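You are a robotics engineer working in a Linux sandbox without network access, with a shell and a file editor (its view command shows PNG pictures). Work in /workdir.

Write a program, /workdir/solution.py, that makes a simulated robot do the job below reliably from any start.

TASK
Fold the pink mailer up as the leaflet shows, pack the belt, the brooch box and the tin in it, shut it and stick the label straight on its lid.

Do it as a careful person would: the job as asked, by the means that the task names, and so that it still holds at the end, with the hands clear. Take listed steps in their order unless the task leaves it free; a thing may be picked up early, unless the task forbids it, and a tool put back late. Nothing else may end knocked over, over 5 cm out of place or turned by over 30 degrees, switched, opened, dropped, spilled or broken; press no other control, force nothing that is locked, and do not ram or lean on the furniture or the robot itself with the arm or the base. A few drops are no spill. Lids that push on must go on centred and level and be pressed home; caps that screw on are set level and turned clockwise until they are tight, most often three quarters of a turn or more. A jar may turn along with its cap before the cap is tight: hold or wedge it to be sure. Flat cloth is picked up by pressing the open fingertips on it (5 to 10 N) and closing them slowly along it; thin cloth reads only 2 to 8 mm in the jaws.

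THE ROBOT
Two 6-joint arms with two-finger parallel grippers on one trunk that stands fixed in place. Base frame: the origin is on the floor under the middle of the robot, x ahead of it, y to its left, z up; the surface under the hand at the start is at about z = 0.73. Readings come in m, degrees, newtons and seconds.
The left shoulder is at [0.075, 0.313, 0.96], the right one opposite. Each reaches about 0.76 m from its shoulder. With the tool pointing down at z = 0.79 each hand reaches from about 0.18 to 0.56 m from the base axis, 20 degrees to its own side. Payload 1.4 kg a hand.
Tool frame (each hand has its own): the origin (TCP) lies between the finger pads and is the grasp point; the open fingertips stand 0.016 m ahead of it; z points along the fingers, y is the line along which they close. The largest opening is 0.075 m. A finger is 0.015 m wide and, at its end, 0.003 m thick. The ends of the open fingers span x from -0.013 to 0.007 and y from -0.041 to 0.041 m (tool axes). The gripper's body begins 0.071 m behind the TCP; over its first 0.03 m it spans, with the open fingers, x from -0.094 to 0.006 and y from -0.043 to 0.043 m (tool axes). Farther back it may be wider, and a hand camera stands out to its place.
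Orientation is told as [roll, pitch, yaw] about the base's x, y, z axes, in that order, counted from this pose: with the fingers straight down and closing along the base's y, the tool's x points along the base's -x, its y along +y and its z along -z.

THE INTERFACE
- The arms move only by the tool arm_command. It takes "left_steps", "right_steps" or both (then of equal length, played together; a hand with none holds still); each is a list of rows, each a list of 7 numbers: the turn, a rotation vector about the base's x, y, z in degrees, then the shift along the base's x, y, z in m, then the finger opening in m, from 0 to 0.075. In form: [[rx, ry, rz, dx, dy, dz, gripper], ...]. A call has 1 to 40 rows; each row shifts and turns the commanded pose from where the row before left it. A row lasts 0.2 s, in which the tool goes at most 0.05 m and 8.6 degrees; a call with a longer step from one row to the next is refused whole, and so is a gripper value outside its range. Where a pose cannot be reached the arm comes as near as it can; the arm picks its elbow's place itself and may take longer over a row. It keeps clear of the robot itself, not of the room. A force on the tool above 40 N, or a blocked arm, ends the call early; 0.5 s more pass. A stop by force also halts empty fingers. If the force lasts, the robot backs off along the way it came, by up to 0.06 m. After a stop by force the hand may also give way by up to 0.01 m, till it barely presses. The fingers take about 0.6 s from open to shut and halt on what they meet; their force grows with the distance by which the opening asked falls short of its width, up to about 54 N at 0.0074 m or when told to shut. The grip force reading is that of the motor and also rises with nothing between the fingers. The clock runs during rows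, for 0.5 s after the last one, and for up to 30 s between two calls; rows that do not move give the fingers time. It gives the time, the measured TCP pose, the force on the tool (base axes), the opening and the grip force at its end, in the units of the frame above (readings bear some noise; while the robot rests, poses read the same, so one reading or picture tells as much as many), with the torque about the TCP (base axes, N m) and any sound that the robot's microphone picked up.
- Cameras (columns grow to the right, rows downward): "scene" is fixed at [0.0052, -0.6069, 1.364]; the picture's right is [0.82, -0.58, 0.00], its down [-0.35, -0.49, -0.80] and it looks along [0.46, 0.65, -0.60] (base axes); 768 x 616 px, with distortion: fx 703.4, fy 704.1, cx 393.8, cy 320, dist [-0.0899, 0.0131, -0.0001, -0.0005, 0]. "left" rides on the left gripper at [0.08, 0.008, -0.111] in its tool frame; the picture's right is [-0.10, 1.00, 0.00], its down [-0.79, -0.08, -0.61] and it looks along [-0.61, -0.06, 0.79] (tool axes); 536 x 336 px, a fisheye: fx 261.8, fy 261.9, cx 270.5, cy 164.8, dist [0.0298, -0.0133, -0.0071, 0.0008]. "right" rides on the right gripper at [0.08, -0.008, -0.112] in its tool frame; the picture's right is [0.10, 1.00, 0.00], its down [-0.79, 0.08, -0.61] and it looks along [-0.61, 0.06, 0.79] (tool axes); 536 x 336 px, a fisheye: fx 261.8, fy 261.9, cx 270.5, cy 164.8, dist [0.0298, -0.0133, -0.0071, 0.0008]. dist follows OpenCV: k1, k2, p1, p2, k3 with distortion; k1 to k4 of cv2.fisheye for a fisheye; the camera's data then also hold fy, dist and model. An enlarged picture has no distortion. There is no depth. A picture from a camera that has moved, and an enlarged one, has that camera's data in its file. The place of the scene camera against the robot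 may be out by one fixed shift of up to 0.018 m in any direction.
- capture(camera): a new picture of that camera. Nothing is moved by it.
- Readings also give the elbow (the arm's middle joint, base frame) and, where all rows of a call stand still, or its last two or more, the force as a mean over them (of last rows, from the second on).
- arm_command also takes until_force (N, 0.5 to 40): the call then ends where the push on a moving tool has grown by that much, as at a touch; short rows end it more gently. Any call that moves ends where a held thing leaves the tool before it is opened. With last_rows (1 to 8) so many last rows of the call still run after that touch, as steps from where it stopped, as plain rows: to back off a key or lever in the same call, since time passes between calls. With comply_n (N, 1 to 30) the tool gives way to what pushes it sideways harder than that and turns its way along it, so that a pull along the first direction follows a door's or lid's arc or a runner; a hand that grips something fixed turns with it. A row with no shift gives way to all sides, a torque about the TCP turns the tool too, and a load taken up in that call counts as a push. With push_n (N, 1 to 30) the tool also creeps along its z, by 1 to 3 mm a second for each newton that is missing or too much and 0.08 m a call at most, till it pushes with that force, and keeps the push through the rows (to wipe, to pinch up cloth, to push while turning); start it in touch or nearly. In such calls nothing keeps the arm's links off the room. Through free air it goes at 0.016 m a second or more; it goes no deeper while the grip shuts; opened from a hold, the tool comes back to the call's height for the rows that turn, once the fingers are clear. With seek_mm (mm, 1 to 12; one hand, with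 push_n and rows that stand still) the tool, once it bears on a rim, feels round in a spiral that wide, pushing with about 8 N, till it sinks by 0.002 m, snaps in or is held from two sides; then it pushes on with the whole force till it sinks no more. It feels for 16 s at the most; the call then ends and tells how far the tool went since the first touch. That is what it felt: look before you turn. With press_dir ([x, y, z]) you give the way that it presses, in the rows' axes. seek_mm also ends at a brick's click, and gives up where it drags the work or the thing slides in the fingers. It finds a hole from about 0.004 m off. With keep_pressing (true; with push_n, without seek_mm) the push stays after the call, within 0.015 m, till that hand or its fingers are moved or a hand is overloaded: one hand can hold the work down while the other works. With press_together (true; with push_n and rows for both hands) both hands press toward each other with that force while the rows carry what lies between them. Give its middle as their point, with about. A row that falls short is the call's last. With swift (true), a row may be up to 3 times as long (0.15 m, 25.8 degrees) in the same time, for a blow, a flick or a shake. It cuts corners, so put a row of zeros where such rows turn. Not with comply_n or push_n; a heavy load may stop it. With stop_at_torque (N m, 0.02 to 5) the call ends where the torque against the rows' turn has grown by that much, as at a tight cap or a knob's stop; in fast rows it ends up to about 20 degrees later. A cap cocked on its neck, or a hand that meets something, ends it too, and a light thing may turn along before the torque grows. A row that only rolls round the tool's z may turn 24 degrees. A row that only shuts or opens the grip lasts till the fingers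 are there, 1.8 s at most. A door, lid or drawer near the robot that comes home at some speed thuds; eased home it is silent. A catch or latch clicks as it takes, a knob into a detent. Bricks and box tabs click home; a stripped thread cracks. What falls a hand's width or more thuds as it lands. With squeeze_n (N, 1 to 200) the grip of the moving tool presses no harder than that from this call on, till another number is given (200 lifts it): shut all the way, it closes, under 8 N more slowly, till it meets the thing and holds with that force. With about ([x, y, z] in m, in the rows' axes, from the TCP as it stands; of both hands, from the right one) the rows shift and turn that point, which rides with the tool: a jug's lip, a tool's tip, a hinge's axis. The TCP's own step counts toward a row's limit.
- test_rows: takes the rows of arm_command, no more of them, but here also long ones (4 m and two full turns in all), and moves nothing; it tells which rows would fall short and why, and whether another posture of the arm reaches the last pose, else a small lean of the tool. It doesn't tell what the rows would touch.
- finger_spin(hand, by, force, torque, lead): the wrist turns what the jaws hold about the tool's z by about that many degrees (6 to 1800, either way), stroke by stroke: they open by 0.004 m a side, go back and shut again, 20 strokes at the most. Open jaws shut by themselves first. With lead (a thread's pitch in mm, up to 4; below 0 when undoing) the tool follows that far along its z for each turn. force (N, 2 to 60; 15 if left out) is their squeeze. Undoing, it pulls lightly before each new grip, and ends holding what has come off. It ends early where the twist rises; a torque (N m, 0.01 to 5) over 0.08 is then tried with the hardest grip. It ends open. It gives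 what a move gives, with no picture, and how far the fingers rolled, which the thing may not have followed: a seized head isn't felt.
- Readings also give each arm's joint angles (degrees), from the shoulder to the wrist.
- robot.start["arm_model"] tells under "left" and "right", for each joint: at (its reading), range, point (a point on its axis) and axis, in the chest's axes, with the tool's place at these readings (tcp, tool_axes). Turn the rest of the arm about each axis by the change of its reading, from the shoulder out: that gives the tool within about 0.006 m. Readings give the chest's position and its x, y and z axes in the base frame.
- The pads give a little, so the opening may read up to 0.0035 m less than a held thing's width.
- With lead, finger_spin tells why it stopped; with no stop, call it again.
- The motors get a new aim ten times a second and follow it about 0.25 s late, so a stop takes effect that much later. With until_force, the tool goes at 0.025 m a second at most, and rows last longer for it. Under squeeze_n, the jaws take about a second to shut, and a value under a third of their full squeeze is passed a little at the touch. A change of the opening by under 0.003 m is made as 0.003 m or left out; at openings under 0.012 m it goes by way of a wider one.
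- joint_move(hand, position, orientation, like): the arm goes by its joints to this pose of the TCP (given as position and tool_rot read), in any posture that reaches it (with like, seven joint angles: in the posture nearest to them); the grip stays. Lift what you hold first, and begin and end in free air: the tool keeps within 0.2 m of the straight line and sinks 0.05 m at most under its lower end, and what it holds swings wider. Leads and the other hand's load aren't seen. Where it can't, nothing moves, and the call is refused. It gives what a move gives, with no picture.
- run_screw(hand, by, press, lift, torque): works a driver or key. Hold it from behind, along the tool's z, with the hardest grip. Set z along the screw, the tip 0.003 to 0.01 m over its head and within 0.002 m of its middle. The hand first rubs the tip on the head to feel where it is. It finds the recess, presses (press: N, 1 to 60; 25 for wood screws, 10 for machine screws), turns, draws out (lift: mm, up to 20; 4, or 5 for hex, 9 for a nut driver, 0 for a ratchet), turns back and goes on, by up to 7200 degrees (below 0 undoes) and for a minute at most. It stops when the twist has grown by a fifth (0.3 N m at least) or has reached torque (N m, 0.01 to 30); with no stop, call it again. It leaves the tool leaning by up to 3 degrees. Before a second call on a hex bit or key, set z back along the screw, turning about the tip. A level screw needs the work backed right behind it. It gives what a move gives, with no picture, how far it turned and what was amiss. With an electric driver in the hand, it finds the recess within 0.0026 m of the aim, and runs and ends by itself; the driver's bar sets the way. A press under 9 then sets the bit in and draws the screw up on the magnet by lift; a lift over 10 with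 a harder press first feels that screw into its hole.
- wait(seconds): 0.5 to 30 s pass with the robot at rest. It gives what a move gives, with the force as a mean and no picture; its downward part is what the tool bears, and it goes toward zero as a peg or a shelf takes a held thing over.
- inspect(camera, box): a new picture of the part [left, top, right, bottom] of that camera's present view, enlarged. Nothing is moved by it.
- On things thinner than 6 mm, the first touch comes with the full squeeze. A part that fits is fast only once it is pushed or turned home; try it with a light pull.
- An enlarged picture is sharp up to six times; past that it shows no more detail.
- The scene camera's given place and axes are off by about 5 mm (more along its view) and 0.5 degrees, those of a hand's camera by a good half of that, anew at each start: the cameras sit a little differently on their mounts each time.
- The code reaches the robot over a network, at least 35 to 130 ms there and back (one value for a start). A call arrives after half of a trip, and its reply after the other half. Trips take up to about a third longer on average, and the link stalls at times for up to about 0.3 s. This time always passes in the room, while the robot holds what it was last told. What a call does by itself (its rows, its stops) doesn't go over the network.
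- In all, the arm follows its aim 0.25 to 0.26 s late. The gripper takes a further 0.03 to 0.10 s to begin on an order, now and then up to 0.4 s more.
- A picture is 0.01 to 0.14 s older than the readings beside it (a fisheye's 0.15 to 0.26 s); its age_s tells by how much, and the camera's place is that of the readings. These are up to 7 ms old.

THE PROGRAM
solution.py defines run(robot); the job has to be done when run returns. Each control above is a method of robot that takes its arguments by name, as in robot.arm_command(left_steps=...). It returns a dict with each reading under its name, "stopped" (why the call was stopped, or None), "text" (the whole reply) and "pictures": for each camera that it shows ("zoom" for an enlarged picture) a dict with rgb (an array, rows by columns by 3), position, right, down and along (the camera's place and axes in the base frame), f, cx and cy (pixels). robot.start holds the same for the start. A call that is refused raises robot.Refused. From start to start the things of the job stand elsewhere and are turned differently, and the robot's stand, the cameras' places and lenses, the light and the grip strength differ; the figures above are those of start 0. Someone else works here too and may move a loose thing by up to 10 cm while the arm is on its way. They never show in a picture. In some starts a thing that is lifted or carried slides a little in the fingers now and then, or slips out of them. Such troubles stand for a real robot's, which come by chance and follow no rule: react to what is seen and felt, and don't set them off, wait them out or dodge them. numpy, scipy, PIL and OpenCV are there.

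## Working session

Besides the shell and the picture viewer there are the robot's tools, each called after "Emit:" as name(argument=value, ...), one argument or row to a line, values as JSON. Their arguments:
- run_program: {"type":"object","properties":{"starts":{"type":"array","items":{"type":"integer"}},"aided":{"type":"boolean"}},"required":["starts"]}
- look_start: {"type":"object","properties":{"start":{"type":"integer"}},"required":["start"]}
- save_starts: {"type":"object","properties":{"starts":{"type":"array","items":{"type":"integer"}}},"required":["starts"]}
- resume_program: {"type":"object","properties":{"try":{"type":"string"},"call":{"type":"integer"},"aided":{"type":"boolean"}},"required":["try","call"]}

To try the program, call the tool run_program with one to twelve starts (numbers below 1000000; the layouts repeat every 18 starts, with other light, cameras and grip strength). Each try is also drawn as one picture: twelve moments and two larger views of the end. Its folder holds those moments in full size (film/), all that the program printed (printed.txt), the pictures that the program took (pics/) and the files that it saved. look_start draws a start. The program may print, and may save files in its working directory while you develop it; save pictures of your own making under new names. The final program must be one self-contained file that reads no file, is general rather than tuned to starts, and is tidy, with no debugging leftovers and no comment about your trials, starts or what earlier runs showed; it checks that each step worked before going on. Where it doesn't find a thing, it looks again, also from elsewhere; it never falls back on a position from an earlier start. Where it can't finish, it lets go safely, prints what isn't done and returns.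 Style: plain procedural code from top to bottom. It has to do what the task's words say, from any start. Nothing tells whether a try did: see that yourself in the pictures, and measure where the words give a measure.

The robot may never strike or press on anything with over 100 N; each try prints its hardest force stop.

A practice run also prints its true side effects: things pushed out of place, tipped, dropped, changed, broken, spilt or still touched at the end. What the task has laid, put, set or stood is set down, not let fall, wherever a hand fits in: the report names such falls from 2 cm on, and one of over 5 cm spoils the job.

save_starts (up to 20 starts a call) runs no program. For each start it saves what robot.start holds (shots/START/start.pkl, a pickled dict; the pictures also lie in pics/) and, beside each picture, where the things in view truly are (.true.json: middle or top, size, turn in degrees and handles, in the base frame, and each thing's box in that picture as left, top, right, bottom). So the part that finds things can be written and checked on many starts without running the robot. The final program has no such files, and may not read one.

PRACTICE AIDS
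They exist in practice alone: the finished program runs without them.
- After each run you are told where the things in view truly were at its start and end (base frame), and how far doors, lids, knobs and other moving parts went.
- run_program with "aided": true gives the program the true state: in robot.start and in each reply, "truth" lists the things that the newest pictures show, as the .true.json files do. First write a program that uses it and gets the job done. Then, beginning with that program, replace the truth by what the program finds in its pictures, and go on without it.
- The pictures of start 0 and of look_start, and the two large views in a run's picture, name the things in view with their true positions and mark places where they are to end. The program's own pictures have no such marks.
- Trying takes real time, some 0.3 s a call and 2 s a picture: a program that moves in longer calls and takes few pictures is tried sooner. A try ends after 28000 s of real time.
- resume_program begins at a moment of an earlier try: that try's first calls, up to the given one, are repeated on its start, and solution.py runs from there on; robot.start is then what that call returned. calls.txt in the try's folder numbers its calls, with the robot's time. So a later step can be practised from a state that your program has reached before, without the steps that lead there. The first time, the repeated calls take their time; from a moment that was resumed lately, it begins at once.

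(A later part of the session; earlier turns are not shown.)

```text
truly, at the end (base frame, m): label middle [0.392, -0.031, 0.792], turned -88.0 degrees; order tray middle [0.44, 0.311, 0.736], turned -96.0 degrees; label feeder middle [0.538, -0.342, 0.767], turned -94.0 degrees; pink mailer right wall top middle [0.393, -0.095, 0.793], turned to 89.6 degrees (shut 90.0, open 0.0); pink mailer left wall top middle [0.388, 0.075, 0.793], turned to 88.0 degrees (shut 90.0, open 0.0); pink mailer right outer wall middle [0.393, -0.098, 0.762], turned to 89.5 degrees (shut 90.0, open 0.0); pink mailer left outer wall middle [0.387, 0.079, 0.762], turned to 89.5 degrees (shut 90.0, open 0.0); pink mailer right inner wall middle [0.393, -0.091, 0.763], turned to 89.7 degrees (shut 90.0, open 0.0); pink mailer right lid wing middle [0.394, -0.087, 0.768], turned to 90.1 degrees (shut 90.0, open 0.0); pink mailer left inner wall middle [0.388, 0.071, 0.763], turned to 91.3 degrees (shut 90.0, open 0.0); pink mailer left lid wing middle [0.389, 0.067, 0.768], turned to 90.9 degrees (shut 90.0, open 0.0); pink mailer front wall middle [0.336, -0.012, 0.762], turned to 89.2 degrees (shut 90.0, open 0.0); pink mailer lid middle [0.391, -0.01, 0.79], turned to 91.3 degrees (shut 90.0, open 0.0)
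truly, parts that move: pink mailer left inner wall turns from 90 (shut) to 0 (open) degrees: 0 at the start, 0 to 108.2 on the way, 91.3 at the end; pink mailer left front ear turns from 90 (shut) to 0 (open) degrees: -0 at the start, -9.3 to 157.2 on the way, 89.5 at the end; pink mailer right inner wall turns from 90 (shut) to 0 (open) degrees: 0 at the start, 0 to 110.5 on the way, 89.7 at the end; pink mailer left wall top turns from 90 (shut) to 0 (open) degrees: 0 at the start, 0 to 89.8 on the way, 88 at the end; pink mailer left outer wall turns from 90 (shut) to 0 (open) degrees: -0 at the start, -0 to 90.5 on the way, 89.5 at the end; pink mailer right wall top turns from 90 (shut) to 0 (open) degrees: 0 at the start, -0.3 to 98 on the way, 89.6 at the end; pink mailer right outer wall turns from 90 (shut) to 0 (open) degrees: -0 at the start, -0.1 to 90.4 on the way, 89.5 at the end; pink mailer right front ear turns from 90 (shut) to 0 (open) degrees: -0 at the start, -9.3 to 160 on the way, 89.5 at the end
The mailer is folded, packed, shut and labelled.

start 1025: the program ran to its end; ended at 2571 s after 1944 calls; force stops 1, the hardest at 40 N; side effects: none; picture: runs/109_start1025/film.png
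truly, at the start (base frame, m): pink mailer middle [0.442, -0.047, 0.731], turned -81.0 degrees; belt middle [0.737, 0.32, 0.744], turned 81.0 degrees; pink mailer inside top [0.446, -0.047, 0.733], turned -81.0 degrees; brooch box middle [0.658, 0.333, 0.744], turned 85.0 degrees; tin middle [0.579, 0.346, 0.744], turned 81.0 degrees; label middle [0.542, -0.24, 0.805], turned -121.0 degrees; pink mailer right inner wall middle [0.47, -0.232, 0.731], turned to 0.0 degrees (shut 90.0, open 0.0); label feeder middle [0.58, -0.263, 0.767], turned -121.0 degrees; pink mailer right wall top middle [0.465, -0.199, 0.731], turned to 0.0 degrees (shut 90.0, open 0.0); pink mailer right front ear middle [0.376, -0.167, 0.731], turned to -0.0 degrees (shut 90.0, open 0.0); pink mailer right outer wall middle [0.46, -0.165, 0.731], turned to -0.0 degrees (shut 90.0, open 0.0); yellow t-shirt middle [0.685, -0.525, 0.736], its own corners (two of the hem, then the upper outer ends) [[0.519, -0.649, 0.732], [0.851, -0.649, 0.732], [0.754, -0.546, 0.735], [0.616, -0.541, 0.735]], the middle of its top edge [0.685, -0.625, 0.736], 51% lying open; pink mailer right back ear middle [0.541, -0.143, 0.731], turned to 0.0 degrees (shut 90.0, open 0.0)
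truly, at the end (base frame, m): label middle [0.386, -0.026, 0.792], turned -93.0 degrees; pink mailer right wall top middle [0.382, -0.087, 0.793], turned to 89.6 degrees (shut 90.0, open 0.0); pink mailer left wall top middle [0.389, 0.084, 0.793], turned to 88.5 degrees (shut 90.0, open 0.0); pink mailer right outer wall middle [0.382, -0.09, 0.762], turned to 89.5 degrees (shut 90.0, open 0.0); pink mailer right inner wall middle [0.383, -0.083, 0.763], turned to 89.7 degrees (shut 90.0, open 0.0); pink mailer left outer wall middle [0.389, 0.087, 0.762], turned to 89.5 degrees (shut 90.0, open 0.0); pink mailer left inner wall middle [0.389, 0.08, 0.763], turned to 90.9 degrees (shut 90.0, open 0.0); pink mailer left lid wing middle [0.39, 0.076, 0.768], turned to 89.3 degrees (shut 90.0, open 0.0); label feeder middle [0.58, -0.263, 0.767], turned -121.0 degrees; pink mailer lid middle [0.386, -0.001, 0.79], turned to 91.4 degrees (shut 90.0, open 0.0); pink mailer front wall middle [0.332, 0.001, 0.762], turned to 89.3 degrees (shut 90.0, open 0.0); pink mailer tuck flap middle [0.335, 0.001, 0.761], turned to 88.2 degrees (shut 90.0, open 0.0)
truly, parts that move: pink mailer right inner wall turns from 90 (shut) to 0 (open) degrees: 0 at the start, -0.1 to 106.6 on the way, 89.7 at the end; pink mailer right wall top turns from 90 (shut) to 0 (open) degrees: 0 at the start, -0.3 to 98.3 on the way, 89.6 at the end; pink mailer right front ear turns from 90 (shut) to 0 (open) degrees: -0 at the start, -10.3 to 158.2 on the way, 89.5 at the end; pink mailer right outer wall turns from 90 (shut) to 0 (open) degrees: -0 at the start, -0 to 90.4 on the way, 89.5 at the end; pink mailer right back ear turns from 90 (shut) to 0 (open) degrees: 0 at the start, -8.9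 to 162.4 on the way, 89.5 at the end; pink mailer left inner wall turns from 90 (shut) to 0 (open) degrees: 0 at the start, 0 to 108.9 on the way, 90.9 at the end; pink mailer left wall top turns from 90 (shut) to 0 (open) degrees: 0 at the start, 0 to 90.9 on the way, 88.5 at the end; pink mailer left front ear turns from 90 (shut) to 0 (open) degrees: -0 at the start, -10.3 to 159.5 on the way, 89.5 at the end
Trouble: something is in the left hand's way
Trouble: the belt is not where it was
Trouble: the belt is not where it was
Trouble: the belt is not where it was
Trouble: the belt is not where it was
The mailer is folded, packed, shut and labelled.

start 1026: the program ran to its end; ended at 2271 s after 1779 calls; force stops 0; side effects: none; picture: runs/109_start1026/film.png
truly, at the start (base frame, m): pink mailer middle [0.393, -0.079, 0.731], turned -114.0 degrees; belt middle [0.543, 0.235, 0.744], turned 26.0 degrees; pink mailer inside top [0.397, -0.081, 0.733], turned -114.0 degrees; brooch box middle [0.507, 0.307, 0.744], turned 30.0 degrees; tin middle [0.472, 0.378, 0.744], turned 26.0 degrees; label middle [0.451, -0.351, 0.805], turned -120.0 degrees; pink mailer front wall middle [0.317, -0.045, 0.731], turned to 0.0 degrees (shut 90.0, open 0.0); pink mailer right front ear middle [0.273, -0.144, 0.731], turned to -0.0 degrees (shut 90.0, open 0.0); pink mailer right outer wall middle [0.345, -0.188, 0.731], turned to -0.0 degrees (shut 90.0, open 0.0); pink mailer right wall top middle [0.331, -0.219, 0.731], turned to 0.0 degrees (shut 90.0, open 0.0); pink mailer left front ear middle [0.362, 0.054, 0.731], turned to -0.0 degrees (shut 90.0, open 0.0); pink mailer back wall middle [0.471, -0.114, 0.731], turned to -0.0 degrees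 (shut 90.0, open 0.0); pink mailer left outer wall middle [0.442, 0.03, 0.731], turned to -0.0 degrees (shut 90.0, open 0.0); pink mailer right back ear middle [0.425, -0.212, 0.731], turned to 0.0 degrees (shut 90.0, open 0.0); pink mailer right inner wall middle [0.318, -0.249, 0.731], turned to 0.0 degrees (shut 90.0, open 0.0); pink mailer left wall top middle [0.456, 0.06, 0.731], turned to 0.0 degrees (shut 90.0, open 0.0)
truly, at the end (base frame, m): label middle [0.357, -0.013, 0.792], turned -95.0 degrees; label feeder middle [0.49, -0.373, 0.767], turned -120.0 degrees; pink mailer right wall top middle [0.352, -0.074, 0.792], turned to 91.0 degrees (shut 90.0, open 0.0); pink mailer left wall top middle [0.367, 0.096, 0.793], turned to 87.8 degrees (shut 90.0, open 0.0); order tray middle [0.507, 0.307, 0.736], turned 26.0 degrees; pink mailer right outer wall middle [0.352, -0.077, 0.762], turned to 89.5 degrees (shut 90.0, open 0.0); pink mailer left outer wall middle [0.367, 0.099, 0.762], turned to 89.5 degrees (shut 90.0, open 0.0); pink mailer right inner wall middle [0.352, -0.07, 0.762], turned to 88.3 degrees (shut 90.0, open 0.0); pink mailer right lid wing middle [0.354, -0.065, 0.768], turned to 91.6 degrees (shut 90.0, open 0.0); pink mailer left inner wall middle [0.366, 0.092, 0.763], turned to 91.5 degrees (shut 90.0, open 0.0); pink mailer left lid wing middle [0.367, 0.087, 0.768], turned to 91.4 degrees (shut 90.0, open 0.0); pink mailer front wall middle [0.305, 0.015, 0.762], turned to 89.4 degrees (shut 90.0, open 0.0); pink mailer lid middle [0.36, 0.011, 0.79], turned to 91.5 degrees (shut 90.0, open 0.0); yellow t-shirt middle [0.585, -0.575, 0.736], its own corners (two of the hem, then the upper outer ends) [[0.419, -0.699, 0.732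], [0.751, -0.699, 0.732], [0.654, -0.596, 0.735], [0.516, -0.591, 0.735]], the middle of its top edge [0.585, -0.675, 0.736], 51% lying open
truly, parts that move: pink mailer front wall turns from 90 (shut) to 0 (open) degrees: 0 at the start, 0 to 137.9 on the way, 89.4 at the end; pink mailer right front ear turns from 90 (shut) to 0 (open) degrees: -0 at the start, -6.2 to 160.3 on the way, 89.5 at the end; pink mailer right outer wall turns from 90 (shut) to 0 (open) degrees: -0 at the start, -0.2 to 90.4 on the way, 89.5 at the end; pink mailer right wall top turns from 90 (shut) to 0 (open) degrees: 0 at the start, -0.4 to 98.2 on the way, 91 at the end; pink mailer left front ear turns from 90 (shut) to 0 (open) degrees: -0 at the start, -6.2 to 159.2 on the way, 89.5 at the end; pink mailer back wall turns from 90 (shut) to 0 (open) degrees: -0 at the start, -0 to 141.3 on the way, 91 at the end; pink mailer left outer wall turns from 90 (shut) to 0 (open) degrees: -0 at the start, -0.2 to 90.9 on the way, 89.5 at the end; pink mailer right back ear turns from 90 (shut) to 0 (open) degrees: 0 at the start, -10.6 to 157.7 on the way, 89.5 at the end
The mailer is folded, packed, shut and labelled.

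start 1027: the program ran to its end; ended at 1526 s after 1176 calls; force stops 0; side effects: none; picture: runs/109_start1027/film.png
truly, at the start (base frame, m): pink mailer middle [0.47, -0.051, 0.731], turned -54.0 degrees; belt middle [0.566, 0.288, 0.744], turned 66.0 degrees; pink mailer inside top [0.473, -0.048, 0.733], turned -54.0 degrees; brooch box middle [0.492, 0.32, 0.744], turned 70.0 degrees; tin middle [0.419, 0.352, 0.744], turned 66.0 degrees; label middle [0.54, -0.382, 0.805], turned -89.0 degrees; pink mailer front wall middle [0.402, -0.1, 0.731], turned to 0.0 degrees (shut 90.0, open 0.0); pink mailer left front ear middle [0.339, -0.012, 0.731], turned to -0.0 degrees (shut 90.0, open 0.0); pink mailer right front ear middle [0.467, -0.187, 0.731], turned to -0.0 degrees (shut 90.0, open 0.0); pink mailer left outer wall middle [0.4, 0.046, 0.731], turned to -0.0 degrees (shut 90.0, open 0.0); pink mailer left wall top middle [0.38, 0.073, 0.731], turned to 0.0 degrees (shut 90.0, open 0.0); pink mailer left inner wall middle [0.36, 0.1, 0.731], turned to 0.0 degrees (shut 90.0, open 0.0); pink mailer right outer wall middle [0.54, -0.147, 0.731], turned to -0.0 degrees (shut 90.0, open 0.0); pink mailer back wall middle [0.539, -0.001, 0.731], turned to -0.0 degrees (shut 90.0, open 0.0); pink mailer left back ear middle [0.473, 0.086, 0.731], turned to 0.0 degrees (shut 90.0, open 0.0); pink mailer right wall top middle [0.56, -0.174, 0.731], turned to 0.0 degrees (shut 90.0, open 0.0)
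truly, at the end (base frame, m): pink mailer middle [0.374, -0.02, 0.731], turned -91.0 degrees; belt middle [0.566, 0.288, 0.744], turned 66.0 degrees; pink mailer inside top [0.378, -0.02, 0.733], turned -91.0 degrees; brooch box middle [0.492, 0.32, 0.744], turned 70.0 degrees; tin middle [0.419, 0.352, 0.744], turned 66.0 degrees; label middle [0.54, -0.382, 0.805], turned -89.0 degrees; order tray middle [0.492, 0.32, 0.736], turned 66.0 degrees; pink mailer right lid wing middle [0.428, -0.12, 0.845], turned to 0.6 degrees (shut 90.0, open 0.0); pink mailer right wall top middle [0.373, -0.105, 0.792], turned to 90.8 degrees (shut 90.0, open 0.0); pink mailer right front ear middle [0.343, -0.105, 0.761], turned to 89.5 degrees (shut 90.0, open 0.0); pink mailer right outer wall middle [0.373, -0.108, 0.762], turned to 89.5 degrees (shut 90.0, open 0.0); pink mailer left lid wing middle [0.431, 0.079, 0.845], turned to 0.0 degrees (shut 90.0, open 0.0); pink mailer right inner wall middle [0.373, -0.101, 0.762], turned to 88.5 degrees (shut 90.0, open 0.0); pink mailer left wall top middle [0.375, 0.065, 0.793], turned to 89.1 degrees (shut 90.0, open 0.0); pink mailer left outer wall middle [0.375, 0.069, 0.762], turned to 89.5 degrees (shut 90.0, open 0.0); pink mailer left inner wall middle [0.375, 0.062, 0.763], turned to 90.2 degrees (shut 90.0, open 0.0)
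truly, parts that move: pink mailer front wall turns from 90 (shut) to 0 (open) degrees: 0 at the start, 0 to 141.3 on the way, 89 at the end; pink mailer left front ear turns from 90 (shut) to 0 (open) degrees: -0 at the start, -13.3 to 161.2 on the way, 89.5 at the end; pink mailer right front ear turns from 90 (shut) to 0 (open) degrees: -0 at the start, -13.3 to 160.2 on the way, 89.5 at the end; pink mailer left outer wall turns from 90 (shut) to 0 (open) degrees: -0 at the start, -0.4 to 90.6 on the way, 89.5 at the end; pink mailer left wall top turns from 90 (shut) to 0 (open) degrees: 0 at the start, -0.2 to 91.3 on the way, 89.1 at the end; pink mailer left inner wall turns from 90 (shut) to 0 (open) degrees: 0 at the start, 0 to 102.4 on the way, 90.2 at the end; pink mailer right outer wall turns from 90 (shut) to 0 (open) degrees: -0 at the start, -0 to 90.4 on the way, 89.5 at the end; pink mailer back wall turns from 90 (shut) to 0 (open) degrees: -0 at the start, -0 to 141.1 on the way, 89.2 at the end
Trouble: the belt is not where it was
Trouble: the belt is not where it was
Trouble: the belt is not where it was
Trouble: the belt is not where it was
Trouble: the belt is not where it was
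Trouble: the belt is not where it was
Trouble: it did not work in several tries
Giving up: the belt is not in the mailer
Not done: packing the belt, the brooch box and the tin; folding the tuck flap and the lid's left wing; folding the lid's right wing; shutting the lid; sticking the label on

start 1028: the program ran to its end; ended at 2551 s after 1894 calls; force stops 0; side effects: none; picture: runs/109_start1028/film.png
truly, at the start (base frame, m): pink mailer middle [0.272, 0.052, 0.731], turned -105.0 degrees; belt middle [0.188, 0.49, 0.744], turned -145.0 degrees; pink mailer inside top [0.276, 0.051, 0.733], turned -105.0 degrees; brooch box middle [0.234, 0.425, 0.744], turned -141.0 degrees; tin middle [0.28, 0.36, 0.744], turned -145.0 degrees; label middle [0.34, -0.265, 0.805], turned -69.0 degrees; pink mailer right outer wall middle [0.241, -0.063, 0.731], turned to -0.0 degrees (shut 90.0, open 0.0); pink mailer back wall middle [0.354, 0.03, 0.731], turned to -0.0 degrees (shut 90.0, open 0.0); pink mailer right back ear middle [0.324, -0.075, 0.731], turned to 0.0 degrees (shut 90.0, open 0.0); order tray middle [0.234, 0.425, 0.736], turned -145.0 degrees; pink mailer right wall top middle [0.232, -0.095, 0.731], turned to 0.0 degrees (shut 90.0, open 0.0); pink mailer front wall middle [0.191, 0.074, 0.731], turned to 0.0 degrees (shut 90.0, open 0.0); pink mailer right front ear middle [0.163, -0.031, 0.731], turned to -0.0 degrees (shut 90.0, open 0.0); pink mailer right inner wall middle [0.223, -0.128, 0.731], turned to 0.0 degrees (shut 90.0, open 0.0); pink mailer lid middle [0.434, 0.008, 0.731], turned to -0.0 degrees (shut 90.0, open 0.0); pink mailer right lid wing middle [0.408, -0.088, 0.731], turned to 0.0 degrees (shut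 90.0, open 0.0)
truly, at the end (base frame, m): label middle [0.391, -0.029, 0.792], turned -81.0 degrees; order tray middle [0.232, 0.427, 0.736], turned -146.0 degrees; label feeder middle [0.382, -0.249, 0.767], turned -69.0 degrees; yellow t-shirt middle [0.485, -0.475, 0.736], its own corners (two of the hem, then the upper outer ends) [[0.319, -0.599, 0.732], [0.651, -0.599, 0.732], [0.554, -0.496, 0.735], [0.416, -0.491, 0.735]], the middle of its top edge [0.485, -0.575, 0.736], 51% lying open; pink mailer left wall top middle [0.372, 0.085, 0.793], turned to 88.5 degrees (shut 90.0, open 0.0); pink mailer left outer wall middle [0.371, 0.088, 0.762], turned to 89.5 degrees (shut 90.0, open 0.0); pink mailer left inner wall middle [0.372, 0.081, 0.763], turned to 90.8 degrees (shut 90.0, open 0.0); pink mailer left lid wing middle [0.374, 0.077, 0.768], turned to 89.0 degrees (shut 90.0, open 0.0); pink mailer right wall top middle [0.401, -0.083, 0.793], turned to 88.4 degrees (shut 90.0, open 0.0); pink mailer right outer wall middle [0.402, -0.086, 0.762], turned to 89.5 degrees (shut 90.0, open 0.0); pink mailer right inner wall middle [0.401, -0.079, 0.763], turned to 90.9 degrees (shut 90.0, open 0.0); pink mailer right lid wing middle [0.401, -0.075, 0.768], turned to 89.0 degrees (shut 90.0, open 0.0); pink mailer lid middle [0.387, 0.001, 0.79], turned to 91.4 degrees (shut 90.0, open 0.0); pink mailer front wall middle [0.333, -0.009, 0.762], turned to 89.3 degrees (shut 90.0, open 0.0)
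truly, parts that move: pink mailer right outer wall turns from 90 (shut) to 0 (open) degrees: -0 at the start, -0.2 to 90.4 on the way, 89.5 at the end; pink mailer back wall turns from 90 (shut) to 0 (open) degrees: -0 at the start, -0 to 142 on the way, 91.1 at the end; pink mailer right back ear turns from 90 (shut) to 0 (open) degrees: 0 at the start, -12.2 to 160.4 on the way, 89.5 at the end; pink mailer right wall top turns from 90 (shut) to 0 (open) degrees: 0 at the start, -0.1 to 98.3 on the way, 88.4 at the end; pink mailer front wall turns from 90 (shut) to 0 (open) degrees: 0 at the start, 0 to 141.8 on the way, 89.3 at the end; pink mailer right front ear turns from 90 (shut) to 0 (open) degrees: -0 at the start, -14.3 to 159.1 on the way, 89.5 at the end; pink mailer right inner wall turns from 90 (shut) to 0 (open) degrees: 0 at the start, -0.2 to 107.5 on the way, 90.9 at the end; pink mailer lid turns from 90 (shut) to 0 (open) degrees: -0 at the start, -0.1 to 91.4 on the way, 91.4 at the end
The mailer is folded, packed, shut and labelled.

start 1029: the program ran to its end; ended at 2337 s after 1796 calls; force stops 0; side effects: none; picture: runs/109_start1029/film.png
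truly, at the start (base frame, m): pink mailer middle [0.342, -0.03, 0.731], turned -108.0 degrees; belt middle [0.349, 0.296, 0.744], turned -5.0 degrees; pink mailer inside top [0.346, -0.031, 0.733], turned -108.0 degrees; brooch box middle [0.355, 0.376, 0.744], turned -1.0 degrees; tin middle [0.362, 0.456, 0.744], turned -5.0 degrees; label middle [0.427, -0.259, 0.805], turned -116.0 degrees; pink mailer front wall middle [0.262, -0.004, 0.731], turned to 0.0 degrees (shut 90.0, open 0.0); pink mailer left front ear middle [0.298, 0.099, 0.731], turned to -0.0 degrees (shut 90.0, open 0.0); pink mailer right front ear middle [0.229, -0.107, 0.731], turned to -0.0 degrees (shut 90.0, open 0.0); pink mailer left outer wall middle [0.38, 0.083, 0.731], turned to -0.0 degrees (shut 90.0, open 0.0); pink mailer right outer wall middle [0.305, -0.143, 0.731], turned to -0.0 degrees (shut 90.0, open 0.0); pink mailer back wall middle [0.423, -0.057, 0.731], turned to -0.0 degrees (shut 90.0, open 0.0); pink mailer left wall top middle [0.39, 0.115, 0.731], turned to 0.0 degrees (shut 90.0, open 0.0); pink mailer right wall top middle [0.294, -0.175, 0.731], turned to 0.0 degrees (shut 90.0, open 0.0); pink mailer left back ear middle [0.455, 0.047, 0.731], turned to 0.0 degrees (shut 90.0, open 0.0); pink mailer right back ear middle [0.387, -0.159, 0.731], turned to 0.0 degrees (shut 90.0, open 0.0)
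truly, at the end (base frame, m): label middle [0.399, -0.032, 0.792], turned -93.0 degrees; order tray middle [0.356, 0.376, 0.736], turned -5.0 degrees; label feeder middle [0.467, -0.278, 0.767], turned -116.0 degrees; pink mailer right wall top middle [0.395, -0.094, 0.793], turned to 89.2 degrees (shut 90.0, open 0.0); pink mailer left wall top middle [0.405, 0.076, 0.793], turned to 87.0 degrees (shut 90.0, open 0.0); pink mailer right outer wall middle [0.395, -0.098, 0.762], turned to 89.5 degrees (shut 90.0, open 0.0); pink mailer right inner wall middle [0.395, -0.091, 0.763], turned to 90.1 degrees (shut 90.0, open 0.0); pink mailer right lid wing middle [0.396, -0.086, 0.768], turned to 89.7 degrees (shut 90.0, open 0.0); pink mailer left outer wall middle [0.405, 0.079, 0.762], turned to 89.6 degrees (shut 90.0, open 0.0); pink mailer left inner wall middle [0.404, 0.072, 0.763], turned to 92.3 degrees (shut 90.0, open 0.0); pink mailer left lid wing middle [0.405, 0.067, 0.768], turned to 90.7 degrees (shut 90.0, open 0.0); yellow t-shirt middle [0.585, -0.525, 0.736], its own corners (two of the hem, then the upper outer ends) [[0.419, -0.649, 0.732], [0.751, -0.649, 0.732], [0.654, -0.546, 0.735], [0.516, -0.541, 0.735]], the middle of its top edge [0.585, -0.625, 0.736], 51% lying open; pink mailer front wall middle [0.345, -0.006, 0.762], turned to 89.3 degrees (shut 90.0, open 0.0); pink mailer lid middle [0.4, -0.009, 0.79], turned to 91.3 degrees (shut 90.0, open 0.0)
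truly, parts that move: pink mailer front wall turns from 90 (shut) to 0 (open) degrees: 0 at the start, 0 to 140.7 on the way, 89.3 at the end; pink mailer left front ear turns from 90 (shut) to 0 (open) degrees: -0 at the start, -12.2 to 160.4 on the way, 89.5 at the end; pink mailer right front ear turns from 90 (shut) to 0 (open) degrees: -0 at the start, -12.2 to 161 on the way, 89.5 at the end; pink mailer left outer wall turns from 90 (shut) to 0 (open) degrees: -0 at the start, -0 to 90.6 on the way, 89.6 at the end; pink mailer right outer wall turns from 90 (shut) to 0 (open) degrees: -0 at the start, -0.4 to 90.4 on the way, 89.5 at the end; pink mailer back wall turns from 90 (shut) to 0 (open) degrees: -0 at the start, -0.1 to 91.2 on the way, 91.2 at the end; pink mailer left wall top turns from 90 (shut) to 0 (open) degrees: 0 at the start, -0.1 to 90.4 on the way, 87 at the end; pink mailer right wall top turns from 90 (shut) to 0 (open) degrees: 0 at the start, -0.8 to 98.8 on the way, 89.2 at the end
The mailer is folded, packed, shut and labelled.

start 1034: the program ran to its end; ended at 2167 s after 1733 calls; force stops 0; side effects: none; picture: runs/109_start1034/film.png
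truly, at the start (base frame, m): pink mailer middle [0.501, -0.044, 0.731], turned -52.0 degrees; belt middle [0.577, 0.314, 0.744], turned 40.0 degrees; pink mailer inside top [0.504, -0.042, 0.733], turned -52.0 degrees; brooch box middle [0.525, 0.375, 0.744], turned 44.0 degrees; tin middle [0.473, 0.436, 0.744], turned 40.0 degrees; label middle [0.479, -0.348, 0.805], turned -80.0 degrees; label feeder middle [0.523, -0.34, 0.767], turned -80.0 degrees; yellow t-shirt middle [0.685, -0.525, 0.736], its own corners (two of the hem, then the upper outer ends) [[0.519, -0.649, 0.732], [0.851, -0.649, 0.732], [0.754, -0.546, 0.735], [0.616, -0.541, 0.735]], the middle of its top edge [0.685, -0.625, 0.736], 51% lying open; pink mailer right front ear middle [0.501, -0.181, 0.731], turned to -0.0 degrees (shut 90.0, open 0.0); order tray middle [0.525, 0.375, 0.736], turned 40.0 degrees; pink mailer right inner wall middle [0.614, -0.192, 0.731], turned to 0.0 degrees (shut 90.0, open 0.0); pink mailer right wall top middle [0.594, -0.166, 0.731], turned to 0.0 degrees (shut 90.0, open 0.0); pink mailer front wall middle [0.434, -0.096, 0.731], turned to 0.0 degrees (shut 90.0, open 0.0); pink mailer right outer wall middle [0.574, -0.139, 0.731], turned to -0.0 degrees (shut 90.0, open 0.0)
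truly, at the end (base frame, m): label middle [0.405, -0.038, 0.792], turned -91.0 degrees; label feeder middle [0.523, -0.34, 0.767], turned -80.0 degrees; pink mailer right wall top middle [0.402, -0.098, 0.793], turned to 89.7 degrees (shut 90.0, open 0.0); order tray middle [0.525, 0.375, 0.736], turned 40.0 degrees; pink mailer right outer wall middle [0.402, -0.102, 0.762], turned to 89.5 degrees (shut 90.0, open 0.0); pink mailer right inner wall middle [0.402, -0.095, 0.763], turned to 89.6 degrees (shut 90.0, open 0.0); pink mailer right lid wing middle [0.403, -0.09, 0.768], turned to 90.4 degrees (shut 90.0, open 0.0); pink mailer left wall top middle [0.406, 0.072, 0.793], turned to 87.6 degrees (shut 90.0, open 0.0); pink mailer left outer wall middle [0.406, 0.075, 0.762], turned to 89.5 degrees (shut 90.0, open 0.0); pink mailer left inner wall middle [0.406, 0.068, 0.763], turned to 91.7 degrees (shut 90.0, open 0.0); pink mailer left lid wing middle [0.406, 0.064, 0.768], turned to 89.0 degrees (shut 90.0, open 0.0); pink mailer front wall middle [0.349, -0.012, 0.762], turned to 89.3 degrees (shut 90.0, open 0.0); pink mailer lid middle [0.404, -0.013, 0.79], turned to 91.3 degrees (shut 90.0, open 0.0)
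truly, parts that move: pink mailer right front ear turns from 90 (shut) to 0 (open) degrees: -0 at the start, -9 to 161.4 on the way, 89.5 at the end; pink mailer right inner wall turns from 90 (shut) to 0 (open) degrees: 0 at the start, 0 to 108 on the way, 89.6 at the end; pink mailer right wall top turns from 90 (shut) to 0 (open) degrees: 0 at the start, -0.4 to 98.2 on the way, 89.7 at the end; pink mailer front wall turns from 90 (shut) to 0 (open) degrees: 0 at the start, -0.6 to 139.2 on the way, 89.3 at the end; pink mailer right outer wall turns from 90 (shut) to 0 (open) degrees: -0 at the start, -0 to 90.4 on the way, 89.5 at the end; pink mailer left inner wall turns from 90 (shut) to 0 (open) degrees: 0 at the start, 0 to 110 on the way, 91.7 at the end; pink mailer left wall top turns from 90 (shut) to 0 (open) degrees: 0 at the start, -0.1 to 89.5 on the way, 87.6 at the end; pink mailer left outer wall turns from 90 (shut) to 0 (open) degrees: -0 at the start, -0.2 to 90.6 on the way, 89.5 at the end
The mailer is folded, packed, shut and labelled.
```

```bash
cd /workdir; ls; cmp solution.py runs/109_start1019/solution.py && echo same; cat runs/109_start1027/printed.txt; ls runs/109_start1027 runs/109_start1027/pics | head -100
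```

```text
build.sh
dev
devwrap.py
dry.py
exp.py
exp2.py
exp3.py
final.sh
lg.sh
lib0.py
lid.sh
mont.py
old
pics
r.sh
res.sh
runs
shots
solution.py
src
start0
tmp
vis0.py
same
Trouble: the belt is not where it was
Trouble: the belt is not where it was
Trouble: the belt is not where it was
Trouble: the belt is not where it was
Trouble: the belt is not where it was
Trouble: the belt is not where it was
Trouble: it did not work in several tries
Giving up: the belt is not in the mailer
Not done: packing the belt, the brooch box and the tin; folding the tuck flap and the lid's left wing; folding the lid's right wing; shutting the lid; sticking the label on
runs/109_start1027:
calls.txt
film
film.png
pics
printed.txt
solution.py

runs/109_start1027/pics:
000_left.json
000_left.png
000_right.json
000_right.png
000_scene.json
000_scene.png
010_right.json
010_right.png
014_right.json
014_right.png
017_right.json
017_right.png
021_right.json
021_right.png
024_right.json
024_right.png
028_right.json
028_right.png
031_right.json
031_right.png
034_right.json
034_right.png
038_right.json
038_right.png
041_right.json
041_right.png
045_right.json
045_right.png
051_left.json
051_left.png
054_left.json
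054_left.png
057_left.json
057_left.png
061_left.json
061_left.png
065_left.json
065_left.png
068_left.json
068_left.png
072_left.json
072_left.png
075_left.json
075_left.png
078_left.json
078_left.png
082_left.json
082_left.png
088_left.json
088_left.png
092_left.json
092_left.png
096_left.json
096_left.png
1004_left.json
1004_left.png
1015_left.json
1015_left.png
1022_left.json
1022_left.png
1025_left.json
1025_left.png
1029_left.json
1029_left.png
102_right.json
102_right.png
1034_right.json
1034_right.png
1037_right.json
1037_right.png
1040_right.json
1040_right.png
1045_left.json
1045_left.png
1056_left.json
1056_left.png
1063_left.json
1063_left.png
1066_left.json
1066_left.png
1069_left.json
1069_left.png
106_right.json
106_right.png
1074_right.json
1074_right.png
1078_right.json
1078_right.png
1081_right.json
1081_right.png
1086_left.json
```

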